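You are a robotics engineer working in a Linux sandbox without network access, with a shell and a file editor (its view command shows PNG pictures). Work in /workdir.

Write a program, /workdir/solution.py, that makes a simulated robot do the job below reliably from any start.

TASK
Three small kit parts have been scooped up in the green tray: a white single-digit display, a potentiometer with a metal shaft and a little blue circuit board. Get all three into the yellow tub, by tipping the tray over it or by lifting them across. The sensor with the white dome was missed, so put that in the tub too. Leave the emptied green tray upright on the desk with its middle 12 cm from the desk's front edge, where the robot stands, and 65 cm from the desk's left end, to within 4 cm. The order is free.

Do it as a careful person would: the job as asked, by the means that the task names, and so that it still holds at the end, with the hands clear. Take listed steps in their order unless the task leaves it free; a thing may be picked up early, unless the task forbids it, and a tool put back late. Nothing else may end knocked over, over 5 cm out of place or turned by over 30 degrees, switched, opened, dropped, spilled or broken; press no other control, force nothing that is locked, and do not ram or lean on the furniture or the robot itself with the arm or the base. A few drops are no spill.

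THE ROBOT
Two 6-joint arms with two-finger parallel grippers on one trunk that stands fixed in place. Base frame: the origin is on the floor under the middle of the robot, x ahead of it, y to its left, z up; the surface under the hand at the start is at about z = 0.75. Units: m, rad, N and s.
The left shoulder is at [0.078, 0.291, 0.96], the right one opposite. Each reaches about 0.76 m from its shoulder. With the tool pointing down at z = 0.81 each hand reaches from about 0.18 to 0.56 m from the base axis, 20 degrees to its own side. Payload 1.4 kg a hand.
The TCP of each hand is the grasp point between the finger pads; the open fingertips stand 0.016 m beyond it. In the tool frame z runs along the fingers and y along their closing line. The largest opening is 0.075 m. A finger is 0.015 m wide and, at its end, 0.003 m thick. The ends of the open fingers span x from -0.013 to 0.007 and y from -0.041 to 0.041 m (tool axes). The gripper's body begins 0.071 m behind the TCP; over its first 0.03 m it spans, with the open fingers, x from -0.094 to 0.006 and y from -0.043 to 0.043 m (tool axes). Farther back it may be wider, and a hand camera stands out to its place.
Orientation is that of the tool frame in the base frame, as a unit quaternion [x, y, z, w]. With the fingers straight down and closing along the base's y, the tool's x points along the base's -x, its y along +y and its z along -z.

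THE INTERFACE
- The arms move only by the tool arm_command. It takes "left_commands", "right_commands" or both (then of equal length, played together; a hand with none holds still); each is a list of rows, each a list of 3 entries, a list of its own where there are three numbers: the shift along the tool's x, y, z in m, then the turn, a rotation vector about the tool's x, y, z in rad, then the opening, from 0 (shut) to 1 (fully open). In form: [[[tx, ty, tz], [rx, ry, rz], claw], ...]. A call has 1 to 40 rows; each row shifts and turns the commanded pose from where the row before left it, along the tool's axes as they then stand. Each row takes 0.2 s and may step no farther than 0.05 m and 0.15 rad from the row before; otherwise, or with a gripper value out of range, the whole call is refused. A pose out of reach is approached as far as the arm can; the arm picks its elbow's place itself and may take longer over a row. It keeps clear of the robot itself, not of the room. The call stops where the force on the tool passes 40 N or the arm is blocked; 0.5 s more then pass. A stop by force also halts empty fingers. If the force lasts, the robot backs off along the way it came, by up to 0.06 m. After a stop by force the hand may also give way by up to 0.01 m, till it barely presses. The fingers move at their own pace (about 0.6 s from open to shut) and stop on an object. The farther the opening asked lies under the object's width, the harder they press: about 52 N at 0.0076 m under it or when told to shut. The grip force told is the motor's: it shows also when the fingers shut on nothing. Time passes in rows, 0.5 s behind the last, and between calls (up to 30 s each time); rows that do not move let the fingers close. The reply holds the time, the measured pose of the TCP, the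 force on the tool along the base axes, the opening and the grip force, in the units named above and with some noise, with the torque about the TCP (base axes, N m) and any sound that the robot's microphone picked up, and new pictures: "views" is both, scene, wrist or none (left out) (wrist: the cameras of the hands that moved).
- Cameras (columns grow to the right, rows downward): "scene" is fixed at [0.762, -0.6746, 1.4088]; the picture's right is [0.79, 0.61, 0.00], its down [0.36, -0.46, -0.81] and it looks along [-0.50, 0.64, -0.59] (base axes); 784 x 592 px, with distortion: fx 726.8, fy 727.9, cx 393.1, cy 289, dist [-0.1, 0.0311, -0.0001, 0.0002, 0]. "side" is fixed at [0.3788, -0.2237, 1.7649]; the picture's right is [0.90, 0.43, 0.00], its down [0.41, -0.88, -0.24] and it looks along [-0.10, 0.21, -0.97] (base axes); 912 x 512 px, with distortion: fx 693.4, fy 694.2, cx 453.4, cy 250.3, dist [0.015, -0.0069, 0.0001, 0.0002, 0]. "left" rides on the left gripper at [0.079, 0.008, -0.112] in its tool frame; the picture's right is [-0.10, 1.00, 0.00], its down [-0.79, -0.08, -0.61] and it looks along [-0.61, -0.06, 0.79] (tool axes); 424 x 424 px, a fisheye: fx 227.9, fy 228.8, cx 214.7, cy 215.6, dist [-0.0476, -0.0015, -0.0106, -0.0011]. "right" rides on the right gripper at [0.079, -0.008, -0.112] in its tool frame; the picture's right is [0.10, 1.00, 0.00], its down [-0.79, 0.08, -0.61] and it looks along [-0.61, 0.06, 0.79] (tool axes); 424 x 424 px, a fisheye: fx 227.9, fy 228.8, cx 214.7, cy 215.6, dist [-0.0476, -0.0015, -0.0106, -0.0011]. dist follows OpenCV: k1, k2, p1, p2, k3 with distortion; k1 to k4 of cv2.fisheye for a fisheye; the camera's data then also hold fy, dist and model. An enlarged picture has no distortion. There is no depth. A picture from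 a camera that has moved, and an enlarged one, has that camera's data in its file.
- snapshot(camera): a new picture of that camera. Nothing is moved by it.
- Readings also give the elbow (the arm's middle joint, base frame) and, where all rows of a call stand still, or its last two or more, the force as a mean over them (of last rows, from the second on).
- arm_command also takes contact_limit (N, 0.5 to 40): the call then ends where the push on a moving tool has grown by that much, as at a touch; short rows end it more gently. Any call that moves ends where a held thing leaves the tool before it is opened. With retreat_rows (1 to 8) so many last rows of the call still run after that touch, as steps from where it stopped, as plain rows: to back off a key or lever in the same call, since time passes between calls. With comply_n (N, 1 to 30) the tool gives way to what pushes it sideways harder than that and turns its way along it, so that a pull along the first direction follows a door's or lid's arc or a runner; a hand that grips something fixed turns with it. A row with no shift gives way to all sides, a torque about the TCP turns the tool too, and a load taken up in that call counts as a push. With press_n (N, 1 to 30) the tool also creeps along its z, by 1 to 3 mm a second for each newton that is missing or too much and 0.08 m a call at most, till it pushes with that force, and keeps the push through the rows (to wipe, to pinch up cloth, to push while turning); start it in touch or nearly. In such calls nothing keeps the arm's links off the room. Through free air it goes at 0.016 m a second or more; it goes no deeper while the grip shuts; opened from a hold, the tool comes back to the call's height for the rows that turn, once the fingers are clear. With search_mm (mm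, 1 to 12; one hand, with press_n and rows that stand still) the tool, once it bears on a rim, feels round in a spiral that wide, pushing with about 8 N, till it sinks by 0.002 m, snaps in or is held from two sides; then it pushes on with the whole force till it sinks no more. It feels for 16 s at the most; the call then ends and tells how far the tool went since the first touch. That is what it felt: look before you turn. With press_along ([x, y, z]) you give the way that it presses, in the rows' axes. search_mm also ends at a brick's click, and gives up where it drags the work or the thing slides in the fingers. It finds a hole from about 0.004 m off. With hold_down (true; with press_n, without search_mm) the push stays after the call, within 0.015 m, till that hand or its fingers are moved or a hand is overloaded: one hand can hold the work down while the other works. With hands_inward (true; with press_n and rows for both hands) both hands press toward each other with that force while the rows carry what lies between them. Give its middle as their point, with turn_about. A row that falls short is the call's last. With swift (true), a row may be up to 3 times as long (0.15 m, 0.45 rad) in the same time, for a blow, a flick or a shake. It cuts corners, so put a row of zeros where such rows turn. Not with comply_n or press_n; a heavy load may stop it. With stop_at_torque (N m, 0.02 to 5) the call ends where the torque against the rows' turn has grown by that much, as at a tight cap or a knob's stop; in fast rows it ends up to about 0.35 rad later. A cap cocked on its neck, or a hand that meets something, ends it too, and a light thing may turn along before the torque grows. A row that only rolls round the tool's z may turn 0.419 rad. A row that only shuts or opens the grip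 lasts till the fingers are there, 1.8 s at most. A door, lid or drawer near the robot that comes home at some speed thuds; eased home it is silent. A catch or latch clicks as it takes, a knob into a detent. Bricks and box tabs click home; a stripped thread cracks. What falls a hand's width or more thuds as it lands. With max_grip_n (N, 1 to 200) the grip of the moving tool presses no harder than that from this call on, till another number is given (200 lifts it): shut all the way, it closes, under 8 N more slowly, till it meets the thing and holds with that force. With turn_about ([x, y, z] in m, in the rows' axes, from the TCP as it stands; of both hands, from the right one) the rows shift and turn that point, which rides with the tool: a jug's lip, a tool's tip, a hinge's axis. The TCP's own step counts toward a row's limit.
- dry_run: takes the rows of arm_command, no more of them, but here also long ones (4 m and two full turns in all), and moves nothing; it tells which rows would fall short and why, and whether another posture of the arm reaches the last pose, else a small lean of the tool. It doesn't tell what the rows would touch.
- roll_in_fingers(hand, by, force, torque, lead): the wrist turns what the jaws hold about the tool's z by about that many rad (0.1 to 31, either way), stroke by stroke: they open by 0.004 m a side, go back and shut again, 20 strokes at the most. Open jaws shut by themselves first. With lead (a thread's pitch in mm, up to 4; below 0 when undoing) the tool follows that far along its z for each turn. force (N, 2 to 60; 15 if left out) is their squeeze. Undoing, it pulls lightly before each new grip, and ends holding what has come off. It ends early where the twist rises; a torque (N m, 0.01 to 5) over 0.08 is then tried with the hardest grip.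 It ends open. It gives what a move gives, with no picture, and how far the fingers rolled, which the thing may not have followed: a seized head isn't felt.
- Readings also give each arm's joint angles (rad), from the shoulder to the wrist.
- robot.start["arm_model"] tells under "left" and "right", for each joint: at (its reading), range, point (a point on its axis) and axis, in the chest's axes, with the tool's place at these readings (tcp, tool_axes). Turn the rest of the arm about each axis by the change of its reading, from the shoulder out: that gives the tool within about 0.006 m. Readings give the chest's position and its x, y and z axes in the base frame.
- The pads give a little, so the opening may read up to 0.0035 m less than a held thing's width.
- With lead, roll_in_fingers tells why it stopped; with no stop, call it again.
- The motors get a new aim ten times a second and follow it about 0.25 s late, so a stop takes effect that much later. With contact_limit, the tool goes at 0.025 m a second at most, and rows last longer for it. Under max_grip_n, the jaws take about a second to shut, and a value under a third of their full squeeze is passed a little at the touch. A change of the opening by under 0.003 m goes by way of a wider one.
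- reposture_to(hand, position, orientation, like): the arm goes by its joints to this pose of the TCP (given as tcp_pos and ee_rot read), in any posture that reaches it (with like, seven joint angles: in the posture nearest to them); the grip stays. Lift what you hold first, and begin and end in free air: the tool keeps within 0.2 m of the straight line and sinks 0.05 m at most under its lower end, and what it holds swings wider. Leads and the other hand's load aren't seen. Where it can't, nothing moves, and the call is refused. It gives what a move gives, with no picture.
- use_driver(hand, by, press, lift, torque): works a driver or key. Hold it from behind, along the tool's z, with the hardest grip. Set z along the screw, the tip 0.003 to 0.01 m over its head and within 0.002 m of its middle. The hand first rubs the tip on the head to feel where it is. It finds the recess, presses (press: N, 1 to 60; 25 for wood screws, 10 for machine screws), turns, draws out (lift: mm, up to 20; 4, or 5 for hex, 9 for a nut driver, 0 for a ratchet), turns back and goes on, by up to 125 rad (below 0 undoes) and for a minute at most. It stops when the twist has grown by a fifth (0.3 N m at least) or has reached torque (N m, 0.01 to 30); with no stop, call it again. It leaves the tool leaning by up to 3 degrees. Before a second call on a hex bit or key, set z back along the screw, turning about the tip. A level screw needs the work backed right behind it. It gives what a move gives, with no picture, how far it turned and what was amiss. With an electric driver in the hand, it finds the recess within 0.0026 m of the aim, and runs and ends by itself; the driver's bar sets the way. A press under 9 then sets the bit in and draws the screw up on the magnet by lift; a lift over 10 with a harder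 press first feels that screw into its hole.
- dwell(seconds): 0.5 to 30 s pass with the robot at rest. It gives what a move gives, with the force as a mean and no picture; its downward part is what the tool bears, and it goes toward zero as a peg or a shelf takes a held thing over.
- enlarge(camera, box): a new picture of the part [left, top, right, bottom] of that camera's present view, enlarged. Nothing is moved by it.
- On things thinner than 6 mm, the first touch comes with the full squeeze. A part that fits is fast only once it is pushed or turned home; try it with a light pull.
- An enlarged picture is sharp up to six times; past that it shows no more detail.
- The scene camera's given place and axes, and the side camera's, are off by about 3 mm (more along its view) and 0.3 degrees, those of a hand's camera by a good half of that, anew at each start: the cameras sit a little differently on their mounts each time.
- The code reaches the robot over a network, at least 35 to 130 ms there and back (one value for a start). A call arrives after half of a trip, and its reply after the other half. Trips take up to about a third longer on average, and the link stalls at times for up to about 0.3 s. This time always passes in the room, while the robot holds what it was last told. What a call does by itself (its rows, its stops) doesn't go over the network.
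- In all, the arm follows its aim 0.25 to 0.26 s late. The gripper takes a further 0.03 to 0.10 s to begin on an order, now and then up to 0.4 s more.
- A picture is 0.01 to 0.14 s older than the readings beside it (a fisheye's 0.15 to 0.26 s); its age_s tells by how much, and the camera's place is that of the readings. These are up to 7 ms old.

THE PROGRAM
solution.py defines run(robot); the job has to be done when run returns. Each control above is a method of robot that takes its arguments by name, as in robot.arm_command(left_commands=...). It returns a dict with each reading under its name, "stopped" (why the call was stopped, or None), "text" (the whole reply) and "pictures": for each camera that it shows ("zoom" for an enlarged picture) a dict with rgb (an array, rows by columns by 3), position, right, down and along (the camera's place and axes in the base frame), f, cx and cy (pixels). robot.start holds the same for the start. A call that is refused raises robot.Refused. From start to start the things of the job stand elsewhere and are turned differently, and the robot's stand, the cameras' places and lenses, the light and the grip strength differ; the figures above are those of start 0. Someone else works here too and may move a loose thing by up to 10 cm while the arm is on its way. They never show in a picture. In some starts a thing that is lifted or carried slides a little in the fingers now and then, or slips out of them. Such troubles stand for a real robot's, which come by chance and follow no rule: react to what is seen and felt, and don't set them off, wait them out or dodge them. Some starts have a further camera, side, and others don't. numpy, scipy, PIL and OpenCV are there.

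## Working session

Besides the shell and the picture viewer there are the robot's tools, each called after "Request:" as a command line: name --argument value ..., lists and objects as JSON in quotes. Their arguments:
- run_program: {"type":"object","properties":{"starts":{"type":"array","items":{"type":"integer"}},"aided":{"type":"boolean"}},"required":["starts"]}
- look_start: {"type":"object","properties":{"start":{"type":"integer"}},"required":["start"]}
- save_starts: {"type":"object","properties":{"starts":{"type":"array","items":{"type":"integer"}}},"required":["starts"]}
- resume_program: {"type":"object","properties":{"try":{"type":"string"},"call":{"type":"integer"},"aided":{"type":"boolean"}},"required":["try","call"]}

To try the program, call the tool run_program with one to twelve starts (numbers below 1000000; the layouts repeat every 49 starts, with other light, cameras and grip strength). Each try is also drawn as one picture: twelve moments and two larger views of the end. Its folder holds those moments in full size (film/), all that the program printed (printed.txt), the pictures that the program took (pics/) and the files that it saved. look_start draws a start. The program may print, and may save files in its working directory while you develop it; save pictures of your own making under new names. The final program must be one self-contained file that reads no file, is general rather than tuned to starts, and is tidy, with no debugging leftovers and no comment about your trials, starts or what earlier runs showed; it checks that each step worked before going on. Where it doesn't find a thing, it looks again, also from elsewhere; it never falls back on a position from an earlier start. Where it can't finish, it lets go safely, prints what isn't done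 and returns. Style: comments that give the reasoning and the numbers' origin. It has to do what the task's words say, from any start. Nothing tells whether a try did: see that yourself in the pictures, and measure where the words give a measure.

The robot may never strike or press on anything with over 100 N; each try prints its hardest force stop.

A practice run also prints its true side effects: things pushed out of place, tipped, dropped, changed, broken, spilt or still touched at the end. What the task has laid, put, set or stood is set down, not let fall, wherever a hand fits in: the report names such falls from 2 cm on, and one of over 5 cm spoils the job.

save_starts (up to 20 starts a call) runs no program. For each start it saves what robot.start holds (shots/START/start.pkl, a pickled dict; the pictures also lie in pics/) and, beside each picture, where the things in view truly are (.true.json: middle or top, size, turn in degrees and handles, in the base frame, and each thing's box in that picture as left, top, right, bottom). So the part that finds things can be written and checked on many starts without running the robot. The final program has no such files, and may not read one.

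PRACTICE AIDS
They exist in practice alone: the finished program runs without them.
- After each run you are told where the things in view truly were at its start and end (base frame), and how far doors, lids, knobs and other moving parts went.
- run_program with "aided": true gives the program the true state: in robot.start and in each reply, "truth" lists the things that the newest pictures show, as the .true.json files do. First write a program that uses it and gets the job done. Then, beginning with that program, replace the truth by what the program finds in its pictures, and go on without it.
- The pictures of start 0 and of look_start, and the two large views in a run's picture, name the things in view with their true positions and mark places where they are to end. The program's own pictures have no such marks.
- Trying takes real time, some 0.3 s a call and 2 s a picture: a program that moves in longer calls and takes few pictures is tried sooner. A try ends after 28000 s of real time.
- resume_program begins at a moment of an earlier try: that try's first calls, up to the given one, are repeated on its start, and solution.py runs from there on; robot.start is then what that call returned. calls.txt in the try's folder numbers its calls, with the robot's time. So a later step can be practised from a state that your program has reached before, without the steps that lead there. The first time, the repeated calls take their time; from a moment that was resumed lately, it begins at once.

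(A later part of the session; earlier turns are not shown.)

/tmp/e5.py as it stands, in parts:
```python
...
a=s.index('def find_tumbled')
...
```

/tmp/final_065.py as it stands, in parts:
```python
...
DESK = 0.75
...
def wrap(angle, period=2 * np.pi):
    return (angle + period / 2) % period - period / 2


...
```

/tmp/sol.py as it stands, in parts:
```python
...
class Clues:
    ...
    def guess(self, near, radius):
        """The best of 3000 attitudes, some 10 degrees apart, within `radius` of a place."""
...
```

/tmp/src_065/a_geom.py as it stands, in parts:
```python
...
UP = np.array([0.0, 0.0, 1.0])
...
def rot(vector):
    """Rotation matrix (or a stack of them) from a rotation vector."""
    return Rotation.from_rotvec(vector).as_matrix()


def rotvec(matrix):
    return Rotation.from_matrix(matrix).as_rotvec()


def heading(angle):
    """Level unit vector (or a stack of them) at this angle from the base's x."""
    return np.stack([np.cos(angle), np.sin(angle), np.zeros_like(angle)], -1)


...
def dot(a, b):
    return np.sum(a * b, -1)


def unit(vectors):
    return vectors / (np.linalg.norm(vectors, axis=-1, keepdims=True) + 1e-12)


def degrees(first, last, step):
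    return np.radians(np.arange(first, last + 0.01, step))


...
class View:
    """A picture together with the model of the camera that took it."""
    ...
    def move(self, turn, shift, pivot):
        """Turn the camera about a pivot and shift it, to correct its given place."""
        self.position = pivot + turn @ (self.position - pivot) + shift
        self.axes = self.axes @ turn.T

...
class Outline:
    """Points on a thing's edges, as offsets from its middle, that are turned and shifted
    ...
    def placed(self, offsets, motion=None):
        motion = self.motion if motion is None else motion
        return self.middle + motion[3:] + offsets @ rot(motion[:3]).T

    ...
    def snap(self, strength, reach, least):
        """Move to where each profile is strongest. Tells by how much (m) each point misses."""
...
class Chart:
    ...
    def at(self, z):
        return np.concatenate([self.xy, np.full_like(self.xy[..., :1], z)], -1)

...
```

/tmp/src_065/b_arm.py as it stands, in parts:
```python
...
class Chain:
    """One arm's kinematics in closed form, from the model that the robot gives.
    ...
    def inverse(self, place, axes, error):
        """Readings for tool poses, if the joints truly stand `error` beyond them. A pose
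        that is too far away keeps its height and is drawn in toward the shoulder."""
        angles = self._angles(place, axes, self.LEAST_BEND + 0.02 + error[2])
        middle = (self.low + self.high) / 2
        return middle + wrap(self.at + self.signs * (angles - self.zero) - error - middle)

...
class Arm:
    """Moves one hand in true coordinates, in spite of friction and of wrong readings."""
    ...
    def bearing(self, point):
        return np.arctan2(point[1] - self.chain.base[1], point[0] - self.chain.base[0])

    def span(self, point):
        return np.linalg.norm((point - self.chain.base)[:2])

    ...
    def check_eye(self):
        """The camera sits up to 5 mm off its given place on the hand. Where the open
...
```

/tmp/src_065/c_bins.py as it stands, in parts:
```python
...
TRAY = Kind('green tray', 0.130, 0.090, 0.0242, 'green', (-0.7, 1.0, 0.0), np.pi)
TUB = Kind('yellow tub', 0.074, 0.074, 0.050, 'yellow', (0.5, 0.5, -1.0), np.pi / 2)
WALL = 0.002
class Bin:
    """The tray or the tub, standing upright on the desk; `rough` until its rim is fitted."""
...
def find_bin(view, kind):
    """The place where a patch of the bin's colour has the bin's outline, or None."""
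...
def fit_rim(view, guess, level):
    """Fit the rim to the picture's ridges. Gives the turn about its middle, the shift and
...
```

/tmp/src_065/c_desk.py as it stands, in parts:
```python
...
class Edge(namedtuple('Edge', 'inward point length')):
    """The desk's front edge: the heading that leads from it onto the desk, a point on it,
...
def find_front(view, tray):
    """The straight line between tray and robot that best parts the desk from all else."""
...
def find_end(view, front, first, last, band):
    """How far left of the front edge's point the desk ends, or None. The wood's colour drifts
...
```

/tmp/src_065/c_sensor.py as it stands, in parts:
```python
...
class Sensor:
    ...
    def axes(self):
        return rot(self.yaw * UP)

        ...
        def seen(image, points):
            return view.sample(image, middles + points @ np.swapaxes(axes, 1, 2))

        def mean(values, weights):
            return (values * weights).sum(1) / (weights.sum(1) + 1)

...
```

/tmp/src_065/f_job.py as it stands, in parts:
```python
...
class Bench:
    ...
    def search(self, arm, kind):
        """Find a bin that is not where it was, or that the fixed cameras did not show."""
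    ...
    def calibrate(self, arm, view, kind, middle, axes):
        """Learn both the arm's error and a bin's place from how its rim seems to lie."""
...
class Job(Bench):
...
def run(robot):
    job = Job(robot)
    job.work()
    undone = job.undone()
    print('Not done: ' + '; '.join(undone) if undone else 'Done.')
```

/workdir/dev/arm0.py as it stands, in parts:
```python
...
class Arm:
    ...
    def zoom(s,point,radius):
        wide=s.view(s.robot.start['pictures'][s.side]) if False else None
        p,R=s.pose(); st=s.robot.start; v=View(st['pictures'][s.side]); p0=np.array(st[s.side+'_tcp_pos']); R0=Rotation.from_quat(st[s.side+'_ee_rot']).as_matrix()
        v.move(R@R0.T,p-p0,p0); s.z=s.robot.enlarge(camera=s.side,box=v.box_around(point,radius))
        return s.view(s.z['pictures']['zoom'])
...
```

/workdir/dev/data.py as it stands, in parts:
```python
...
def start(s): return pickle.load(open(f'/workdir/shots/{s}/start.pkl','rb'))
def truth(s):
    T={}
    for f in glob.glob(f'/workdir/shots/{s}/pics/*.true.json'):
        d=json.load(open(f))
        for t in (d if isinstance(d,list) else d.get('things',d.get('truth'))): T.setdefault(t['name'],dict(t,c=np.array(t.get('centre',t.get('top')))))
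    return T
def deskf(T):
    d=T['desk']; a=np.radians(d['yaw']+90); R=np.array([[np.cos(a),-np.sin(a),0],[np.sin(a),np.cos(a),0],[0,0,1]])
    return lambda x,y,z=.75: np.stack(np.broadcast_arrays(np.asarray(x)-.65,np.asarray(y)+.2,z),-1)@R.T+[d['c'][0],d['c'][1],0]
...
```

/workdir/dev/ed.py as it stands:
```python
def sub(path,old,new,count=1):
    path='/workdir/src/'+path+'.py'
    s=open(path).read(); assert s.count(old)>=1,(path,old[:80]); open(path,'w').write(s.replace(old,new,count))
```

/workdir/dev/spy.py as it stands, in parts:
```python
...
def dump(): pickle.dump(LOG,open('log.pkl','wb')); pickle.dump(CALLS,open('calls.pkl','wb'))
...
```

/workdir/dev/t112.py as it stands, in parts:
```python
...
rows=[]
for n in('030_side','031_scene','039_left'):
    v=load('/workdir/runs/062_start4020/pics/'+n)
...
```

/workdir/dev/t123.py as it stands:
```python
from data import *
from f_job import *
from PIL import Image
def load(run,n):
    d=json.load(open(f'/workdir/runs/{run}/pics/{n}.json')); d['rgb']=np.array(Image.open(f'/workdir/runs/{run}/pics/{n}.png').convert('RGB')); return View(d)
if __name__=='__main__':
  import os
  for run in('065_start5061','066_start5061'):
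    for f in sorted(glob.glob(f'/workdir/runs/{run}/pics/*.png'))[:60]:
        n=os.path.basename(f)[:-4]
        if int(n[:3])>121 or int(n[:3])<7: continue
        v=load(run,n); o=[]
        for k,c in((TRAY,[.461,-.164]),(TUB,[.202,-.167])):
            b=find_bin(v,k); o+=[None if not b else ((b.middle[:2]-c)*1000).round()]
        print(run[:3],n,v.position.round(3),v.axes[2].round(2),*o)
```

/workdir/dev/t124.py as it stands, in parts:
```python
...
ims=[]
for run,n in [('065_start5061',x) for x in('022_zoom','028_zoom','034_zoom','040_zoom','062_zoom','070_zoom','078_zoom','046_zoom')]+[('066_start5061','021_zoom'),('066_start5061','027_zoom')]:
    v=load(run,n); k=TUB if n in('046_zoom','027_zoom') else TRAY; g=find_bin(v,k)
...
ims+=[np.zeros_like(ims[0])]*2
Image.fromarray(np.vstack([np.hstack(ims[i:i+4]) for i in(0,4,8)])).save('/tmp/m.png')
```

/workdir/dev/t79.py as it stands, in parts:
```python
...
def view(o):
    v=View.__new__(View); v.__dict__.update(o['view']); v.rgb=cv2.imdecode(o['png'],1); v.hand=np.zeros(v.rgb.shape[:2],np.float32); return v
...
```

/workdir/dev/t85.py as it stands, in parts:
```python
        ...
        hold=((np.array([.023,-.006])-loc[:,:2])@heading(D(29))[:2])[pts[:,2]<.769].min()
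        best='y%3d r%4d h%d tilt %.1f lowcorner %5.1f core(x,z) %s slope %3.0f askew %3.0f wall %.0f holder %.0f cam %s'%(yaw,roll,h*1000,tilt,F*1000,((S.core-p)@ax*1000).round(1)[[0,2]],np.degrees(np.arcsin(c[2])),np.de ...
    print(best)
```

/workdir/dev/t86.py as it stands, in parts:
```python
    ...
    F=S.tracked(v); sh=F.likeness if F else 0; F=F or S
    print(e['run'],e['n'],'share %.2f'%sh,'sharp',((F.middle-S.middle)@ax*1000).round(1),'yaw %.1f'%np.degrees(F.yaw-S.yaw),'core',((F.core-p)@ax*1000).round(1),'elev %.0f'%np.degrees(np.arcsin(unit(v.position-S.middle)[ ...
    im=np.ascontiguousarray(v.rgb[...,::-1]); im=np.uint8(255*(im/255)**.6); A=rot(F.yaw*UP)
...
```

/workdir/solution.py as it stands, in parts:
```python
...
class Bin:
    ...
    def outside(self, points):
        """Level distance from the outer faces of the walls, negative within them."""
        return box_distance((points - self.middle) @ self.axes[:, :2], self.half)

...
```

```bash
cd /workdir/dev; cat > t125.py <<'E'
from t123 import *
import f_job,sys
mm=lambda x:(np.asarray(x)*1000).round(1)
def raw(run,n):
    d=json.load(open(f'/workdir/runs/{run}/pics/{n}.json')); d['rgb']=np.array(Image.open(f'/workdir/runs/{run}/pics/{n}.png').convert('RGB')); return d
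class Fake:
    def __init__(s,run,st): s.run=run; s.start=start(st); s.Refused=Exception
    def goto(s,arm,n,width):
        s.pic=raw(s.run,n); v=View(s.pic); e=Arm(s,arm.side).eye
        ax=v.axes.T@e.axes; p=v.position-ax@e.position
        q=arm.chain.inverse(p,ax,np.zeros(6)); j=np.array(s.start[arm.side+'_joint angles']); j[Chain.JOINTS]=q
        s.r=dict(s.start); s.r.update({arm.side+'_tcp_pos':p,arm.side+'_ee_rot':Rotation.from_matrix(ax).as_quat(),arm.side+'_joint angles':j,arm.side+'_width':width}); arm.reading=s.r
    def dwell(s,**k): return s.r
    def enlarge(s,camera,box): return dict(pictures=dict(zoom=s.pic))
    def snapshot(s,camera): return dict(pictures={camera:s.pic})
def fits(F,J,arm,n,kind):
    F.goto(arm,n,.075); v=arm.look(J.bins[kind].middle,.1); g=find_bin(v,kind); t,s,sh=fit_rim(v,g,level=False)
    print(n,'guess',g.middle,'turn',np.degrees(t).round(1),'mid',(g.middle+s).round(3),'share %.2f'%sh); return v,g,t,s,sh
def cal(F,J,arm,n,kind):
    v,g,t,s,sh=fits(F,J,arm,n,kind)
    if sh>(.7 if arm.sightings else .5): J.calibrate(arm,v,kind,g.middle+s,rot(t)@g.axes); print('   cal',np.degrees(arm.error[:6]).round(1),mm(arm.error[6:]),J.bins[kind].middle)
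if __name__=='__main__':
    F=Fake('065_start5061',5061); J=Job(F); arm=J.arms[0]
    B={TRAY:Bin(TRAY,[.462,-.1612],np.radians(-45.2)),TUB:Bin(TUB,[.2023,-.1624],np.radians(132))}; J.bins=dict(B)
    F.goto(arm,'017_zoom',.075); print(arm.check_eye(),mm(arm.eye_error))
    for n,w in(('022_zoom','024_left'),('028_zoom','030_left'),('034_zoom','036_left'),('040_zoom',None)):
        cal(F,J,arm,n,TRAY)
        if w and not arm.sightings: F.goto(arm,w,.075); J.bins[TRAY]=find_bin(arm.look(),TRAY)
    cal(F,J,arm,'046_zoom',TUB); J.bins=dict(B)
    def look(n):
        F.goto(arm,n,.004); eye=arm.look(); seen=find_bin(eye,TRAY); print(n,seen and np.degrees(np.cross(*unit(np.array([seen.middle,J.bins[TRAY].middle])-eye.position))).round(2),eye.position)
    for a,b in(('058_left','062_zoom'),('066_left','070_zoom'),('074_left','078_zoom'),('082_left','086_zoom'),('090_left','093_zoom')):
        look(a); cal(F,J,arm,b,TRAY)
    J.bins=dict(B); look('103_left'); look('111_left')
E
python t125.py
```

```text
True [-1.9 -0.  -0.3]
022_zoom guess [ 0.4725 -0.1915  0.7742] turn [-3.4 -3.4 -1.9] mid [ 0.462 -0.183  0.789] share 0.82
   cal [-0.8  0.5  0.4  3.8  0.2  0.9] [ 8.5 -1.9  1.1] [ 0.4608 -0.161   0.7742]
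028_zoom guess [ 0.462  -0.1585  0.7742] turn [ 0.1 -0.3 -0.2] mid [ 0.461 -0.161  0.775] share 0.78
   cal [-0.8  0.6  0.4  3.8  0.1  1. ] [ 8.7 -1.7  1.2] [ 0.4611 -0.1611  0.7742]
034_zoom guess [ 0.4635 -0.16    0.7742] turn [-0.2 -0.1 -0.2] mid [ 0.462 -0.161  0.775] share 0.76
   cal [-0.8  0.6  0.4  3.8  0.1  1. ] [ 8.7 -1.8  1.3] [ 0.4615 -0.1612  0.7742]
040_zoom guess [ 0.4635 -0.157   0.7742] turn [ 0.  -0.1  0. ] mid [ 0.463 -0.159  0.774] share 0.78
   cal [-0.7  0.6  0.4  3.8  0.1  1. ] [ 8.7 -2.   1.3] [ 0.4626 -0.1598  0.7742]
046_zoom guess [ 0.204 -0.166  0.8  ] turn [ 0.2  0.  -0.4] mid [ 0.204 -0.166  0.804] share 0.88
   cal [-0.6 -0.6  0.9  4.3  0.2  1.1] [10.5 -2.3 -7.5] [ 0.2036 -0.1636  0.8   ]
058_left [-0.66 -1.04  1.46] [0.3742 0.3632 1.1096]
062_zoom guess [ 0.4605 -0.16    0.7742] turn [-0.2 -0.1 -0.3] mid [ 0.46  -0.162  0.773] share 0.74
   cal [-0.6 -0.6  0.9  4.4  0.2  1.1] [10.7 -2.6 -7.8] [ 0.4606 -0.1616  0.7742]
066_left [-0.97 -0.97  0.81] [0.352  0.2275 1.111 ]
070_zoom guess [ 0.462  -0.16    0.7742] turn [-0.2 -0.1 -0.1] mid [ 0.462 -0.162  0.774] share 0.78
   cal [-0.6 -0.7  0.9  4.5  0.2  1.1] [10.7 -2.7 -7.8] [ 0.4615 -0.1619  0.7742]
074_left [-0.64 -0.85  1.32] [0.3677 0.433  1.1132]
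078_zoom guess [ 0.462  -0.16    0.7742] turn [ 0.  -0.3 -0.1] mid [ 0.461 -0.162  0.774] share 0.82
   cal [-0.6 -0.7  0.9  4.5  0.1  1.1] [11.1 -2.6 -8. ] [ 0.4609 -0.1619  0.7742]
082_left [-1.36 -0.97  0.26] [0.3122 0.137  1.1109]
086_zoom guess [ 0.462  -0.16    0.7742] turn [-0.2 -0.  -0.2] mid [ 0.461 -0.162  0.774] share 0.74
   cal [-0.6 -0.7  0.9  4.5  0.1  1.1] [11.  -2.9 -8.1] [ 0.461  -0.162   0.7742]
090_left [-0.84 -0.93  1.02] [0.3686 0.2939 1.1136]
093_zoom guess [ 0.462  -0.16    0.7742] turn [-0.3 -0.  -0.1] mid [ 0.461 -0.162  0.774] share 0.80
   cal [-0.6 -0.7  0.9  4.6  0.1  1.1] [10.9 -3.1 -8.3] [ 0.4612 -0.1618  0.7742]
103_left [-0.66 -1.05  1.46] [0.375  0.3631 1.1122]
111_left [-0.83 -1.13  1.09] [0.3222 0.2647 1.1099]
```

```bash
cd /workdir/dev; nproc; ls -d ../runs/*/log.pkl | wc -l; cat > t126.py <<'E'
from t125 import *
import time
from multiprocessing import Pool
def fit_new(view, guess, level, size=0.07, ways=8, enough=.8):
    ridge = ndimage.gaussian_filter(view.rgb @ np.float32(guess.kind.ridge), 0.7)
    points, normals = guess.rim()
    ends = abs(normals @ guess.axes[:, 0]) > 0.5
    rim = Outline(view, guess.middle, points - guess.middle, normals, np.cross(normals, UP),
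                  [0.01, 0.01, 0.1, 0.02, 0.02, 0.0005] if level else [0.1, 0.1, 0.1, 0.02, 0.02, 0.02])
    sight=guess.middle-view.position
    tilts=[np.zeros(3)]+([] if level else list(size*heading(np.arctan2(sight[1],sight[0])+np.pi/2+np.radians([0,180,90,270,45,135,225,315][:ways]))))
    best_motion, best_share = np.zeros(6), 0.0
    for tilt in tilts:
        rim.motion = np.r_[tilt, sight*(sight[2]/(sight@rot(tilt)[:,2])-1)]
        for reach in (0.010, 0.006, 0.003, 0.0015, 0.001):
            across = partial(rim.profiles, ridge, reach)
            rise, fall = across(-0.0004) - across(0.0004), across(0.0004 - WALL) - across(-0.0004 - WALL)
            skyline = dot(view.position - rim.placed(rim.arms), normals) < 0.003
            fitting = rim.snap(np.minimum(rise, fall) + 0.3 * (rise + fall)
                               + skyline[:, None] * np.maximum(rise, 0), reach, 2) < 0.00025
        share = min(fitting[ends].mean(), fitting[~ends].mean())
        if share > best_share:
            best_motion, best_share = rim.motion, share
        if share > enough:
            break
    return best_motion[:3], best_motion[3:], best_share
def one(a):
    n,seed=a; cv2.setNumThreads(1); rng=np.random.default_rng(seed); v=load('065_start5061',n); v.move(rot(rng.normal(0,.002,3)),rng.normal(0,.001,3),v.position)
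    g=find_bin(v,TRAY); o=[]
    for f in(fit_rim,fit_new,partial(fit_new,ways=4)):
        t,s,sh=f(v,g,False); o+=[sh,np.degrees(np.linalg.norm(t[:2]-np.radians([-3.4,-3.4])))]
    return o
if __name__=='__main__':
  with Pool() as P:
    for n in('022_zoom','028_zoom','034_zoom','040_zoom','062_zoom','070_zoom'):
        R=np.array(P.map(one,[(n,k) for k in range(16)]))
        print(n,*['good %d wrong %d %s |'%(((R[:,i]>.5)&(R[:,i+1]<1.2)).sum(),((R[:,i]>.5)&(R[:,i+1]>=1.2)).sum(),R[(R[:,i]>.5)&(R[:,i+1]>=1.2)][:,i:i+2].round(2).tolist()) for i in(0,2,4)],flush=True)
E
time OMP_NUM_THREADS=1 OPENBLAS_NUM_THREADS=1 python t126.py
```

```text
2
156
022_zoom good 12 wrong 0 [] | good 16 wrong 0 [] | good 14 wrong 0 [] |
028_zoom good 9 wrong 0 [] | good 16 wrong 0 [] | good 16 wrong 0 [] |
034_zoom good 8 wrong 0 [] | good 16 wrong 0 [] | good 16 wrong 0 [] |
040_zoom good 7 wrong 0 [] | good 16 wrong 0 [] | good 16 wrong 0 [] |
062_zoom good 13 wrong 0 [] | good 16 wrong 0 [] | good 16 wrong 0 [] |
070_zoom good 3 wrong 0 [] | good 11 wrong 0 [] | good 9 wrong 0 [] |
real	2m5.956s
user	3m58.388s
sys	0m1.218s
```

```bash
cd /workdir/dev; cat > t127.py <<'E'
from t125 import *
from t126 import fit_new
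import t125; t125.fit_rim=lambda v,g,level:fit_new(v,g,level)
for first in('040_zoom',None):
    F=Fake('065_start5061',5061); J=Job(F); arm=J.arms[0]
    B={TRAY:Bin(TRAY,[.462,-.1612],np.radians(-45.2)),TUB:Bin(TUB,[.2023,-.1624],np.radians(132))}; J.bins=dict(B)
    F.goto(arm,'017_zoom',.075); print(arm.check_eye(),mm(arm.eye_error))
    F.goto(arm,'036_left',.075); J.bins[TRAY]=find_bin(arm.look(),TRAY)
    if first: cal(F,J,arm,first,TRAY)
    cal(F,J,arm,'046_zoom',TUB); J.bins=dict(B)
    def look(n):
        F.goto(arm,n,.004); eye=arm.look(); seen=find_bin(eye,TRAY); turn=np.cross(*unit(np.array([seen.middle,J.bins[TRAY].middle])-eye.position)); print(n,np.degrees(turn).round(2),np.degrees(np.linalg.norm(turn)).round(2),eye.position); return turn
    for a,b in(('058_left','062_zoom'),('066_left','070_zoom'),('074_left','078_zoom'),('082_left','086_zoom'),('090_left','093_zoom')):
        look(a); cal(F,J,arm,b,TRAY)
    J.bins=dict(B); T=truth(5061); D=deskf(T); a=np.radians(-45); front=Edge(np.radians(-45.5),np.array([.2987,.005,.75]),.6)
    for n,w,z in(('103_left','105_left','107_zoom'),('111_left','113_left','115_zoom')):
        turn=look(n)
        def lk(n,*ar): F.goto(arm,n,.004); v=arm.look(*ar); v.move(rot(turn),np.zeros(3),v.position); return v
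        e=find_end(lk(w),front,.15,1.2,.018); e2=find_end(lk(z,front.at(.1,e),.13),front,e-.06,e+.06,.009); print('end',e,e2,mm((front.at(.12,(e2 or e)+.01-.65)-D(.28,.1))@rot(UP*a)))
E
python t127.py
```

```text
True [-1.9 -0.  -0.3]
040_zoom guess [ 0.477  -0.1885  0.7742] turn [-3.4 -3.5 -1.6] mid [ 0.464 -0.181  0.789] share 0.68
   cal [ 0.   0.4  0.4  3.9 -0.4  0.3] [ 0.  -0.   0.1] [ 0.4471 -0.1634  0.7742]
046_zoom guess [ 0.1875 -0.166   0.8   ] turn [0.1 0.3 1.2] mid [ 0.188 -0.165  0.804] share 0.88
   cal [-0.  -0.2  0.8  3.9 -0.   0.8] [ 0. -0. -6.] [ 0.1885 -0.165   0.8   ]
058_left [-0.58 -1.71  2.51] 3.1 [0.3672 0.3626 1.1088]
062_zoom guess [ 0.4455 -0.1615  0.7742] turn [-0.4 -0.2 -1.2] mid [ 0.446 -0.165  0.772] share 0.76
   cal [-0.  -0.5  0.9  4.2 -0.1  0.7] [ 0.  -0.  -7.5] [ 0.4452 -0.164   0.7742]
066_left [-1.04 -1.05  0.9 ] 1.73 [0.3419 0.2273 1.1103]
070_zoom guess [ 0.4485 -0.163   0.7742] turn [-0.2 -0.3 -1.2] mid [ 0.446 -0.164  0.774] share 0.78
   cal [ 0.1 -0.7  1.   4.3 -0.1  0.7] [-0.  -0.  -8.1] [ 0.4454 -0.1643  0.7742]
074_left [-0.61 -0.93  1.48] 1.86 [0.3596 0.4326 1.1123]
078_zoom guess [ 0.4455 -0.1615  0.7742] turn [-0.1 -0.3 -1.3] mid [ 0.445 -0.164  0.774] share 0.82
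   cal [ 0.1 -0.7  1.   4.4 -0.1  0.7] [ 0.9 -0.1 -8.4] [ 0.4451 -0.1643  0.7742]
082_left [-1.17 -1.16  0.53] 1.73 [0.3001 0.1372 1.1104]
086_zoom guess [ 0.447  -0.163   0.7742] turn [-0.2 -0.1 -1.3] mid [ 0.445 -0.164  0.774] share 0.74
   cal [ 0.1 -0.8  1.   4.5 -0.1  0.7] [ 0.8 -0.5 -8.7] [ 0.4452 -0.1644  0.7742]
090_left [-0.8  -1.06  1.23] 1.81 [0.3586 0.2931 1.1129]
093_zoom guess [ 0.447  -0.163   0.7742] turn [-0.3 -0.1 -1.2] mid [ 0.445 -0.164  0.774] share 0.80
   cal [ 0.1 -0.8  1.   4.5 -0.1  0.7] [ 0.8 -0.9 -8.9] [ 0.4454 -0.1643  0.7742]
103_left [-0.51 -2.02  2.98] 3.63 [0.3659 0.3621 1.1115]
end 0.6240000000000004 0.6270000000000006 [-2.5  1.1  0. ]
111_left [-0.64 -2.25  2.58] 3.48 [0.3119 0.2643 1.1091]
end 0.6330000000000005 0.6360000000000005 [-2.4 10.1  0. ]
True [-1.9 -0.  -0.3]
046_zoom guess [ 0.1995 -0.199   0.8   ] turn [-4.3 -1.6 -2. ] mid [ 0.197 -0.19   0.811] share 0.90
   cal [-0.8  0.6  0.5  3.4  0.1  1.1] [ 5.3  2.4 -2.3] [ 0.2015 -0.1628  0.8   ]
058_left [-1.02 -0.81  1.03] 1.66 [0.3753 0.3693 1.1088]
062_zoom guess [ 0.4575 -0.154   0.7742] turn [-0.3 -0.2 -0. ] mid [ 0.459 -0.158  0.77 ] share 0.78
   cal [-0.7 -0.3  0.7  3.9  0.1  1.1] [ 8.4 -0.4 -6.5] [ 0.4604 -0.1604  0.7742]
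066_left [-1.   -0.85  0.66] 1.46 [0.3523 0.2293 1.1102]
070_zoom guess [ 0.4635 -0.16    0.7742] turn [-0.4 -0.3 -0. ] mid [ 0.461 -0.161  0.773] share 0.80
   cal [-0.7 -0.5  0.8  4.2  0.1  1. ] [ 8.7 -1.3 -7.6] [ 0.461  -0.1608  0.7742]
074_left [-0.72 -0.77  1.15] 1.56 [0.3669 0.4353 1.1124]
078_zoom guess [ 0.4605 -0.1585  0.7742] turn [-0.2 -0.3 -0.1] mid [ 0.46  -0.161  0.773] share 0.82
   cal [-0.7 -0.6  0.9  4.3  0.1  1.1] [ 9.3 -1.6 -8. ] [ 0.4605 -0.1609  0.7742]
082_left [-1.26 -0.93  0.26] 1.59 [0.3114 0.1381 1.1103]
086_zoom guess [ 0.462  -0.16    0.7742] turn [-0.3 -0.1 -0.2] mid [ 0.461 -0.161  0.774] share 0.74
   cal [-0.7 -0.7  0.9  4.4  0.1  1. ] [ 9.2 -2.2 -8.4] [ 0.4606 -0.1609  0.7742]
090_left [-0.87 -0.9   0.98] 1.59 [0.3674 0.2952 1.113 ]
093_zoom guess [ 0.462  -0.16    0.7742] turn [-0.3 -0.1 -0.1] mid [ 0.461 -0.161  0.774] share 0.80
   cal [-0.8 -0.8  0.9  4.5  0.1  1. ] [ 9.3 -2.6 -8.7] [ 0.4607 -0.1608  0.7742]
103_left [-0.73 -1.04  1.44] 1.92 [0.3735 0.3644 1.1117]
end 0.6150000000000004 0.6210000000000004 [-2.5 -4.9  0. ]
111_left [-0.83 -1.22  1.21] 1.91 [0.3209 0.2657 1.1094]
end 0.6240000000000004 0.6270000000000006 [-2.5  1.1  0. ]
```

```bash
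cd /workdir/dev; cat > t128.py <<'E'
from t125 import *
for run,ns in(('066_start5061',('039_left','047_left')),('065_start5061',('058_left','066_left','074_left','082_left','090_left','103_left','111_left'))):
    F=Fake(run,5061); J=Job(F); arm=J.arms[0]
    for n in ns:
        F.goto(arm,n,.004); p,ax=arm.read_pose
        print(run[:3],n,'bear %.1f span %.3f z %.3f'%(np.degrees(arm.bearing(p)),arm.span(p),p[2]),'yaw %.1f'%(np.degrees(np.arctan2(ax[1,1],ax[0,1]))-90),'tilt %.1f'%np.degrees(np.arcsin(ax[2,0])),'roll %.1f'%np.degrees(np.arcsin(ax[2,1])))
F=Fake('065_start5061',5061); J=Job(F); arm=J.arms[0]
for n in('022_zoom','028_zoom','034_zoom','040_zoom','062_zoom','070_zoom','078_zoom'):
    F.goto(arm,n,.075); p,ax=arm.read_pose; print(n,p.round(3),'tilt %.1f'%np.degrees(np.arcsin(ax[2,0])),'aim',[(p+ax@[a,0,b]).round(3) for a,b in((.04,.09),(.04,.12),(.04,.16),(.02,.16),(0,.16))])
for n in('051_side','052_scene','096_side','097_scene'):
    f=find_front(load('065_start5061',n),Bin(TRAY,[.462,-.1612],np.radians(-45.2))); print(n,np.degrees(f.inward).round(1),f.point,f.length)
E
python t128.py
```

```text
066 039_left bear -0.8 span 0.360 z 1.060 yaw -31.9 tilt -23.5 roll 2.4
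066 047_left bear -21.1 span 0.362 z 1.067 yaw -47.2 tilt -24.5 roll 2.5
065 058_left bear 0.3 span 0.417 z 1.037 yaw -30.9 tilt -22.2 roll 2.2
065 066_left bear -19.7 span 0.416 z 1.038 yaw -31.1 tilt -22.5 roll 1.5
065 074_left bear 10.5 span 0.418 z 1.041 yaw -31.0 tilt -22.2 roll 3.1
065 082_left bear -29.8 span 0.418 z 1.039 yaw -15.9 tilt -23.2 roll -0.4
065 090_left bear -9.7 span 0.417 z 1.041 yaw -31.0 tilt -22.8 roll 2.2
065 103_left bear 0.3 span 0.419 z 1.041 yaw -30.7 tilt -22.9 roll 1.9
065 111_left bear -19.7 span 0.367 z 1.038 yaw -45.7 tilt -22.6 roll 2.4
022_zoom [ 0.451 -0.15   0.87 ] tilt -33.1 aim [array([ 0.461, -0.162,  0.773]), array([ 0.471, -0.174,  0.748]), array([ 0.486, -0.191,  0.715]), array([ 0.497, -0.203,  0.725]), array([ 0.507, -0.216,  0.736])]
028_zoom [ 0.451 -0.17   0.87 ] tilt -35.6 aim [array([ 0.464, -0.185,  0.774]), array([ 0.475, -0.198,  0.75 ]), array([ 0.49 , -0.216,  0.717]), array([ 0.5  , -0.228,  0.729]), array([ 0.511, -0.241,  0.74 ])]
034_zoom [ 0.45  -0.171  0.868] tilt -35.8 aim [array([ 0.463, -0.186,  0.772]), array([ 0.474, -0.2  ,  0.747]), array([ 0.489, -0.218,  0.715]), array([ 0.499, -0.231,  0.727]), array([ 0.509, -0.243,  0.738])]
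040_zoom [ 0.452 -0.171  0.872] tilt -36.3 aim [array([ 0.466, -0.187,  0.776]), array([ 0.477, -0.201,  0.752]), array([ 0.492, -0.219,  0.72 ]), array([ 0.502, -0.231,  0.731]), array([ 0.513, -0.243,  0.743])]
062_zoom [ 0.463 -0.162  0.861] tilt -36.7 aim [array([ 0.478, -0.177,  0.765]), array([ 0.49 , -0.191,  0.741]), array([ 0.506, -0.209,  0.709]), array([ 0.516, -0.221,  0.721]), array([ 0.526, -0.233,  0.733])]
070_zoom [ 0.479 -0.191  0.865] tilt -42.7 aim [array([ 0.5  , -0.215,  0.771]), array([ 0.514, -0.23 ,  0.749]), array([ 0.532, -0.251,  0.72 ]), array([ 0.541, -0.262,  0.733]), array([ 0.551, -0.273,  0.747])]
078_zoom [ 0.475 -0.186  0.858] tilt -42.0 aim [array([ 0.496, -0.208,  0.764]), array([ 0.509, -0.223,  0.742]), array([ 0.526, -0.244,  0.712]), array([ 0.536, -0.255,  0.725]), array([ 0.545, -0.266,  0.739])]
051_side -45.5 [0.2987 0.005  0.75  ] 0.633479553742295
052_scene -45.0 [0.2972 0.0036 0.75  ] 0.44204672997790145
096_side -45.5 [0.2987 0.005  0.75  ] 0.6360222199277282
097_scene -45.5 [0.2966 0.0071 0.75  ] 0.43728834851194504
```

```bash
cd /workdir/dev; cat > t129.py <<'E'
from t125 import *
import os
run='065_start5060'; F=Fake(run,5060); J=Job(F); arm=J.arms[0]; ims=[]
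for f in sorted(glob.glob(f'/workdir/runs/{run}/pics/*zoom.png')):
    n=os.path.basename(f)[:-4]; v=load(run,n)
    if v.position[2]<1.2 and 75<int(n[:3])<260:
        im=cv2.resize(v.rgb,(260,260)); cv2.putText(im,n[:3]+' %.3f'%v.position[2],(3,14),0,.5,(255,255,0),1); ims.append(im)
ims=ims[:24]; ims+=[np.zeros_like(ims[0])]*(-len(ims)%6)
Image.fromarray(np.vstack([np.hstack(ims[i:i+6]) for i in range(0,len(ims),6)])).save('/tmp/m.png')
E
python t129.py; sed -n '/^def filling/,/^def /p' ../solution.py; sed -n '/    def newcomers/,/    def /p' ../solution.py
```

```text
def filling(view, tub):
    """How much (m^2) of the tub's floor is covered."""
    chart, region = open_floor(view, tub)
    points = chart.at(DESK + WALL + 0.006)
    covered = view.sample(np.float32(view.colours.yellow), points) < 0.5
    return np.sum(covered & region & view.shows(points)) * chart.cell ** 2


class Ground:
    """Where pictures have shown bare desk, and where the one high thing near the work, a
    whitish kit box. All else is taken for the mat and the flat packs that lie on it."""

    PACKS, BOX = DESK + 0.013, DESK + 0.039

    def __init__(self):
        self.bare = np.zeros(WORKSPACE.xy.shape[:2], bool)
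        self.box = np.zeros_like(self.bare, np.uint8)

    def add(self, view):
        colours, grow = view.colours, WORKSPACE.grow
        wood = np.float32(colours.wood | colours.green | colours.yellow)
        bare = (view.sample(wood, WORKSPACE.at(DESK)) > 0.5) & view.shows(WORKSPACE.at(DESK))
        self.bare |= grow(grow(bare, -0.015), 0.015)

    def add_box(self, view):
        """The box stands where a wide patch is white both at its foot and at its rim."""
        colours, grow = view.colours, WORKSPACE.grow
        bright = colours.light > 1.45 * np.median(colours.light[colours.wood])
        white = np.float32(ndimage.binary_fill_holes(colours.grey & bright))
        box = np.all([view.sample(white, WORKSPACE.at(z)) > 0.5 for z in (DESK, self.BOX)], 0)
        patches, count = ndimage.label(grow(grow(box & ~self.bare, -0.03), 0.03))
        for index in range(1, count + 1):
            corners = cv2.boxPoints(cv2.minAreaRect(np.argwhere(patches.T == index)))
            cv2.fillConvexPoly(self.box, np.int32(corners * 16), 1, shift=4)

    def behind_box(self, eye):
        """A place on the desk just beyond the box, as seen from `eye`, or None."""
        cells = WORKSPACE.at(DESK)[(self.box > 0) & ~self.bare]
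        if not len(cells):
            return None
        middle = np.median(cells, 0)
        return middle + 0.15 * unit((middle - eye) * [1, 1, 0])

    @staticmethod
    def lay_out(view, bins):
        """A picture's colours as plans of the desk, and the cells that no bin hides."""
        clear, colours = view.shows(WORKSPACE.at(DESK)), view.colours
        for known in bins:
            clear &= ~WORKSPACE.grow(known.silhouette(view, WORKSPACE, DESK + 0.008), 0.004)
        return np.array([view.sample(ndimage.gaussian_filter(image, 1.0), WORKSPACE.at(DESK + 0.008))
                         for image in (colours.red, colours.blue, colours.shade)]), clear

    def newcomers(self, view, bins, before=None):
        """Places of small things that lie on what was bare wood, or that an earlier picture
        from the same camera, laid out in `before`, did not show."""
        points, grow = WORKSPACE.at(DESK + 0.008), WORKSPACE.grow
        new, clear = self.lay_out(view, bins)

        def patches(mask):
            return grow(grow(grow(mask & clear, 0.003), -0.006), 0.003)

        odd = patches(view.sample(np.float32(view.colours.wood), points) < 0.5)
        # Seen from aslant, high things reach out over bare wood, but never apart from their feet.
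        odd &= ~ndimage.binary_propagation(odd & ~self.bare, mask=odd)
        if before:
            # Where a thing was taken away the picture has changed too, but nothing stands out.
            around = ndimage.median_filter(new, footprint=[np.pad(np.zeros((15, 15)), 1, constant_values=1)])
            odd |= patches(before[1] & (np.linalg.norm([new - before[0], new - around], axis=1).min(0) > 0.3))
        groups, count = ndimage.label(odd)
        # The things cover 2 to 8 cm^2, and look up to three times as large from aslant.
        return [points[groups == index].mean(0) for index in range(1, count + 1)
                if 1e-4 < np.sum(groups == index) * WORKSPACE.cell ** 2 < 25e-4]

    def heaps(self, free, thing=None):
        """The packs and the box, but for the cells known to be free and for the room round
        a thing that is to be taken."""
        grow = WORKSPACE.grow
        box = Heap(WORKSPACE, grow(self.box, 0.003) & ~self.bare, self.BOX)
        if thing is not None:
            free = free | (np.linalg.norm(WORKSPACE.xy - thing.middle[:2], axis=-1) < 0.035)
            # From afar the box is placed only to about 12 mm. It is taken to be that much
            # nearer, but no nearer than the corners of the largest thing, 22 mm from its middle.
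            box.level -= min(0.012, WORKSPACE.read(box.level, thing.middle[None])[0] - 0.022)
        return [Heap(WORKSPACE, grow(grow(~self.bare & ~free, -0.009), 0.009), self.PACKS), box]


class Edge(namedtuple('Edge', 'inward point length')):
    """The desk's front edge: the heading that leads from it onto the desk, a point on it,
    and the length (m) over which it showed."""

    def at(self, inward, left):
        return (self.point + np.multiply.outer(inward, heading(self.inward))
                + np.multiply.outer(left, heading(self.inward + np.pi / 2)))


def tints(view, near):
    def newcomers(self, view, bins, before=None):
        """Places of small things that lie on what was bare wood, or that an earlier picture
        from the same camera, laid out in `before`, did not show."""
        points, grow = WORKSPACE.at(DESK + 0.008), WORKSPACE.grow
        new, clear = self.lay_out(view, bins)

        def patches(mask):
```

View /tmp/m.png

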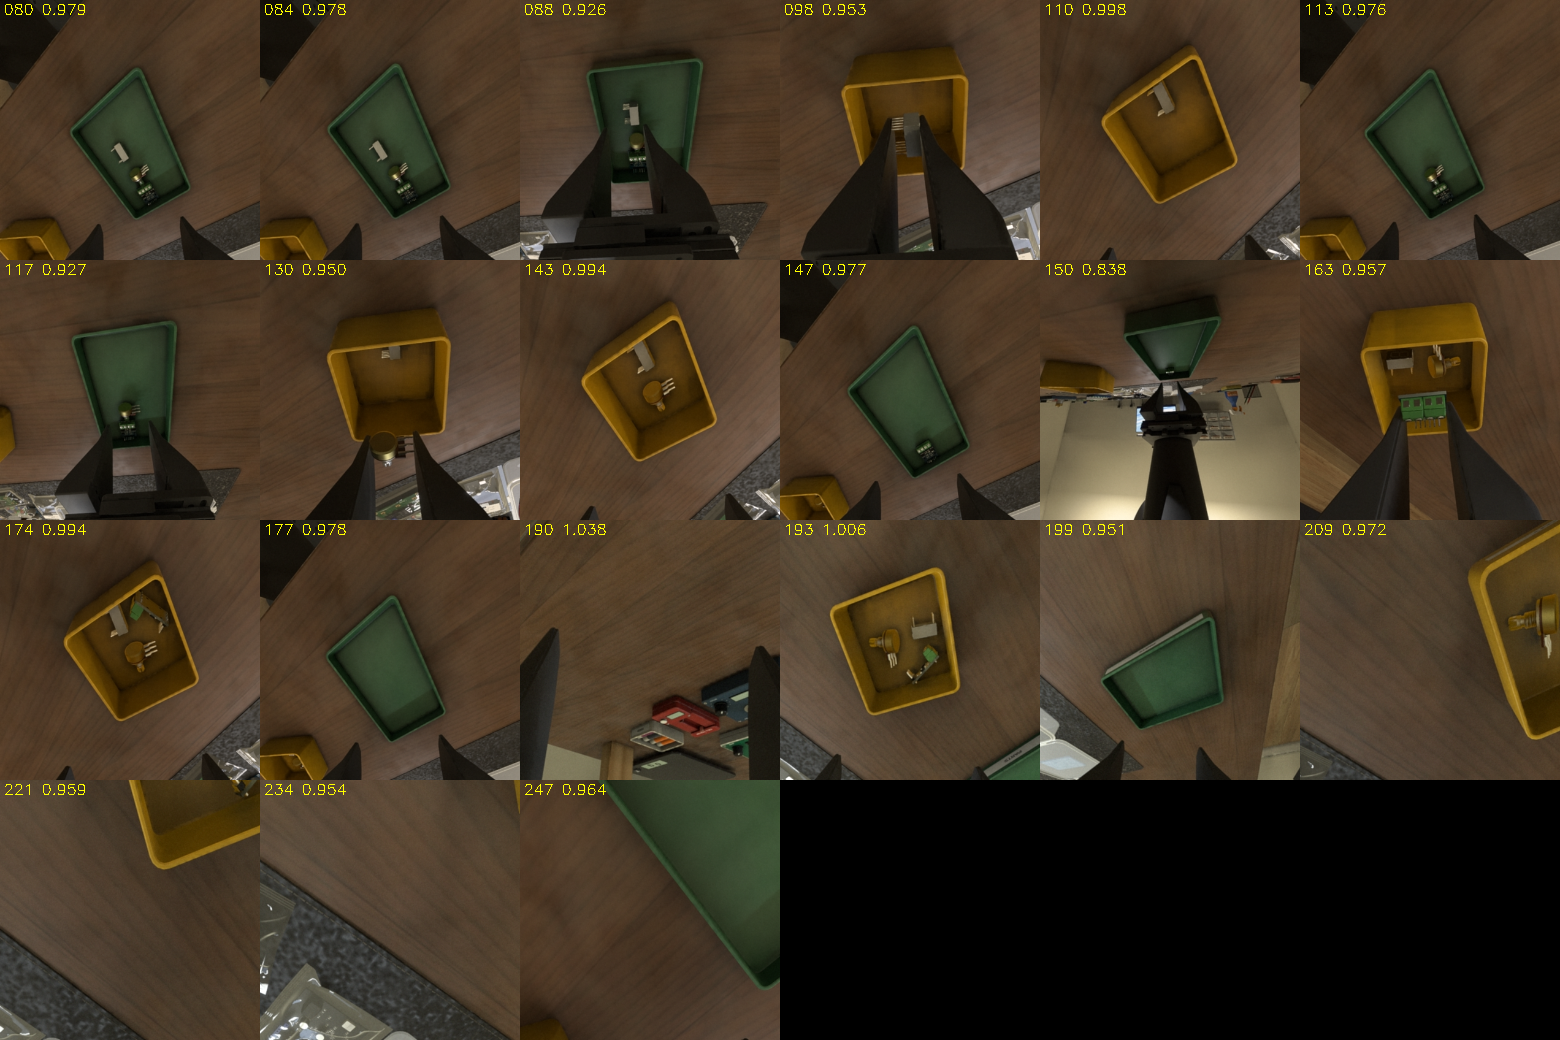

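```bash
cd /workdir/dev; cat > t130.py <<'E'
from t125 import *
from t126 import fit_new
import t125; t125.fit_rim=lambda v,g,level:fit_new(v,g,level)
run='065_start5060'; F=Fake(run,5060); J=Job(F); arm=J.arms[0]
J.bins={TRAY:Bin(TRAY,[.338,.147],np.radians(-1)),TUB:Bin(TUB,[.349,-.055],np.radians(-28))}
z=sorted(glob.glob(f'/workdir/runs/{run}/pics/01[5-9]_zoom.png'))[0].split('/')[-1][:-4]
F.goto(arm,z,.075); print(z,arm.check_eye(),mm(arm.eye_error))
cal(F,J,arm,'080_zoom',TRAY); cal(F,J,arm,'110_zoom',TUB); cal(F,J,arm,'143_zoom',TUB)
for n in('098_zoom','130_zoom','163_zoom'):
    F.goto(arm,n,.02); p,ax=arm.pose; t=J.bins[TUB]; print(n,p,'outside',mm(t.outside(p)),'local',mm((p-t.middle)@t.axes),ax[:,2])
E
python t130.py; sed -n '/^def plan_release/,/^def /p' ../solution.py
```

```text
015_zoom True [-1.7  0.9  2.2]
080_zoom guess [0.3345 0.161  0.7742] turn [1.1 0.7 0.1] mid [0.334 0.159 0.775] share 0.92
   cal [ 0.4 -0.  -0.2 -1.  -0.7 -0.6] [ 0.5 -4.1 -0.1] [0.3379 0.1476 0.7742]
110_zoom guess [ 0.351  -0.0685  0.8   ] turn [-1.  -0.4  1.4] mid [ 0.349 -0.069  0.802] share 0.95
   cal [ 0.3  0.8 -0.3 -1.1 -0.6 -0.8] [ 0.1 -4.8  4.1] [ 0.3492 -0.0682  0.8   ]
143_zoom guess [ 0.351 -0.067  0.8  ] turn [-0.5 -0.   1.2] mid [ 0.35  -0.068  0.801] share 0.97
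   cal [ 0.3  1.  -0.2 -1.1 -0.5 -0.9] [ 0.  -5.6  4.7] [ 0.3496 -0.0683  0.8   ]
098_zoom [ 0.3286 -0.0564  0.8399] outside -12.8 local [ 0.3 24.2 39.9] [ 0.0226 -0.0031 -0.9997]
130_zoom [ 0.3491 -0.0704  0.854 ] outside -34.9 local [-2.1 -0.6 54. ] [ 0.1826 -0.095  -0.9786]
163_zoom [ 0.3594 -0.0499  0.8555] outside -16.1 local [20.9  0.2 55.5] [-0.0789 -0.1409 -0.9869]
def plan_release(arm, obstacles, tub, load, opening, taken=(), shun=()):
    """A pose that holds the load (points in tool axes) just over the tub's floor, away
    from the spots that are `taken` and, if possible, from the closing lines in `shun`."""
    # Where things lie already, the load stays a little higher, so as not to press on them.
    least_gap = 0.012 if taken else 0.007

    def propose(yaw, tilt, lean, along, across, gap):
        gap, facing = np.clip(gap, least_gap, 0.03), arm.bearing(tub.middle) + yaw
        axes = rot(lean[:, None] * heading(facing)) @ tool_axes(facing, tilt)
        spots = tub.middle + heading(facing) * along[:, None] + heading(facing + np.pi / 2) * across[:, None]
        places = spots - axes @ load.mean(0)
        below = np.maximum(-(axes[:, 2] @ load.T).min(1), tips_below(axes, opening))
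        places[:, 2] = DESK + WALL + gap + below
        # From 2 cm on, a thing is dropped rather than set down.
        costs = (3 * abs(tilt - np.radians(15)) + 0.7 * abs(yaw) + 5 * abs(lean) + 200 * (gap - least_gap)
                 + 800 * np.maximum(gap - 0.016, 0) + shunned(axes, shun))
        for spot in taken or [tub.middle]:
            costs += 100 * np.maximum(0.025 - np.linalg.norm(spots - spot, axis=1), 0)
        usable = arm.reaches(places, axes) & arm.reaches(places + CARRY * UP, axes)
        # The fingers are made wider than they are, to keep them well off the walls.
        return Plan(np.where(usable, costs, np.inf), places, axes, np.full(len(yaw), opening + 0.004))

    plan = best_plan(arm, [*obstacles, Hollow(tub)], propose,
                     (degrees(-105, 105, 10), degrees(-10, 50, 10), degrees(-15, 15, 15),
                      [-0.016, -0.008, 0.0, 0.01], [-0.008, 0.0, 0.008], [0.014]),
                     [0.1, 0.08, 0.08, 0.004, 0.004, 0.003], load)
    return plan._replace(opening=opening)


def plan_nearer(arm, obstacles, grasp, middle):
```

```bash
cd /workdir/dev; cat > t131.py <<'E'
from data import *
from f_job import *
rows=[];first=[]
for f in sorted(glob.glob('/workdir/runs/*/log.pkl'))[-110:]:
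    try: L=pickle.load(open(f,'rb'))
    except Exception: continue
    cnt=Counter(); last=None
    for e in L:
        if e['tag'].startswith('zoom'): last=e
        if e['tag'].startswith('inspect') and last and last['n']==e['n']:
            side=last['tag'][5:]; cnt[side]+=1; a,b=last['view'],e['view']; R=b['axes'].T@a['axes']; m=e['bin'][0]
            d=m-(a['position']+R.T@(m-b['position']))
            rows.append([cnt[side],*(d*1000),np.degrees(np.linalg.norm(rotvec(R)[:2]))])
            if cnt[side]<=2: first.append((f,cnt[side],e['tag'],last,e))
R=np.array(rows)
for k,sel in(('1',R[:,0]==1),('2',R[:,0]==2),('3+',R[:,0]>2)):
    r=R[sel]; print(k,len(r),'|z| pct',np.percentile(abs(r[:,3]),[50,90,97,100]).round(1),'tilt',np.percentile(r[:,4],[50,90,97,100]).round(1),'top z',np.sort(abs(r[:,3]))[-5:].round(1))
pickle.dump([x for x in first if x[1]==1],open('/tmp/first.pkl','wb'))
E
time python t131.py
```

```text
1 141 |z| pct [ 3.3  8.3 11.3 16.9] tilt [2.1 3.7 4.9 8.8] top z [11.6 14.5 14.8 14.9 16.9]
2 116 |z| pct [ 1.4  4.   5.1 26.8] tilt [ 1.1  1.5  1.7 11.6] top z [ 5.1  5.1  5.4  5.5 26.8]
3+ 365 |z| pct [0.5 1.4 1.8 2.7] tilt [0.5 1.  1.4 2. ] top z [2.3 2.4 2.5 2.6 2.7]
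real	0m3.208s
user	0m1.363s
sys	0m1.282s
```

```bash
cd /workdir/dev; python - <<'E'
from ed import sub
sub('c_bins','''    tilts = [(0, 0)] if level else [(0, 0), (1, 0), (-1, 0), (0, 1), (0, -1)]
    best_motion, best_share = np.zeros(6), 0.0
    for tilt in tilts:
        rim.motion = np.r_[0.08 * np.array(tilt), np.zeros(4)]
''','''    # A hand is mostly about 4 degrees off. A desk that seems tilted like that also meets the
    # line of sight nearer or farther, so each start is moved along that line to suit.
    sight = guess.middle - view.position
    tilts = 0.07 * heading(np.arctan2(sight[1], sight[0]) + np.radians([90, -90, 0, 180, 45, -45, 135, -135]))
    best_motion, best_share = np.zeros(6), 0.0
    for tilt in [np.zeros(3), *([] if level else tilts)]:
        rim.motion = np.r_[tilt, sight * (sight[2] / (sight @ rot(tilt)[:, 2]) - 1)]
''')
sub('f_job','''        known, yaw = self.bins[kind], np.arctan2(axes[1, 0], axes[0, 0])
        twist = wrap(known.yaw - yaw, kind.period)
''','''        # True fits agree to 6 mm in height and 2 degrees in tilt. If they do not, the rim was
        # mistaken before, when less of it was asked for, and the arm is learnt anew.
        if abs(middle[2] - DESK - kind.height) > 0.01 or axes[2, 2] < np.cos(np.radians(4)):
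            arm.sightings = []
        # The first bearings are taken from the fixed cameras, not from the hand's own search.
        known = self.bins[kind] if arm.sightings else self.surveyed.get(kind, self.bins[kind])
        yaw = np.arctan2(axes[1, 0], axes[0, 0])
        twist = wrap(known.yaw - yaw, kind.period)
''')
sub('f_job','''        if tub.outside(place) < -0.008 and (place[2] < tub.middle[2] + 0.005 or filled > self.filled + 3e-4):
''','''        between_walls = place[2] < tub.middle[2] + 0.005 and tub.outside(place) < 0
        if between_walls or tub.outside(place) < -0.008 and filled > self.filled + 3e-4:
''')
E
cat > t132.py <<'E'
from data import *
from f_job import *
from multiprocessing import Pool
import importlib.util
sp=importlib.util.spec_from_file_location('old','/tmp/final_065.py'); old=importlib.util.module_from_spec(sp); sp.loader.exec_module(old)
X=pickle.load(open('/tmp/first.pkl','rb'))
def one(i):
    cv2.setNumThreads(1); f,_,tag,z,e=X[i]; rng=np.random.default_rng(i); kind=TRAY if 'tray' in tag else TUB
    v=View.__new__(View); v.__dict__.update(e['view']); v.rgb=cv2.imdecode(e['png'],1); v.hand=cv2.imdecode(e['hand'],0).astype(np.float32)
    t=unit(rng.normal(size=3))*np.radians(rng.uniform(3,7)); v.move(rot(t),rng.normal(0,.005,3),v.position-.05*v.axes[2]); g=find_bin(v,kind)
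    if not g: return [i,-1,0,-1,0]
    o=[i]
    for fn in(old.fit_rim,fit_rim):
        tu,s,sh=fn(v,g,False); o+=[sh,np.degrees(np.arccos(min(1,rot(tu)[:,2]@rot(t)[:,2])))]
    return o
if __name__=='__main__':
    with Pool(2) as P: R=np.array(P.map(one,range(len(X)),4))
    for k in(1,3): print('accepted good',((R[:,k]>.5)&(R[:,k+1]<1.2)).sum(),'rejected',(R[:,k]<=.5).sum(),'wrong',R[(R[:,k]>.5)&(R[:,k+1]>=1.2)].round(2).tolist())
    print([(X[int(i)][0].split('/')[-2],X[int(i)][2]) for i in R[(R[:,3]>.5)&(R[:,4]>=1.2)][:,0]]); print(R[R[:,3]<=.5].round(2))
E
time OMP_NUM_THREADS=1 OPENBLAS_NUM_THREADS=1 python t132.py
```

```text
accepted good 129 rejected 8 wrong [[13.0, 0.75, 2.65, 0.75, 2.65], [71.0, 0.56, 6.32, 0.91, 0.04], [89.0, 0.66, 9.81, 0.82, 10.06], [90.0, 0.52, 8.89, 0.47, 3.95]]
accepted good 136 rejected 3 wrong [[13.0, 0.75, 2.65, 0.75, 2.65], [89.0, 0.66, 9.81, 0.82, 10.06]]
[('028_start987', 'inspect yellow tub'), ('052_start12', 'inspect green tray')]
[[53.    0.37  3.25  0.44  7.37]
 [73.    0.42  0.88  0.44  2.02]
 [90.    0.52  8.89  0.47  3.95]]
real	0m58.086s
user	1m50.717s
sys	0m1.841s
```

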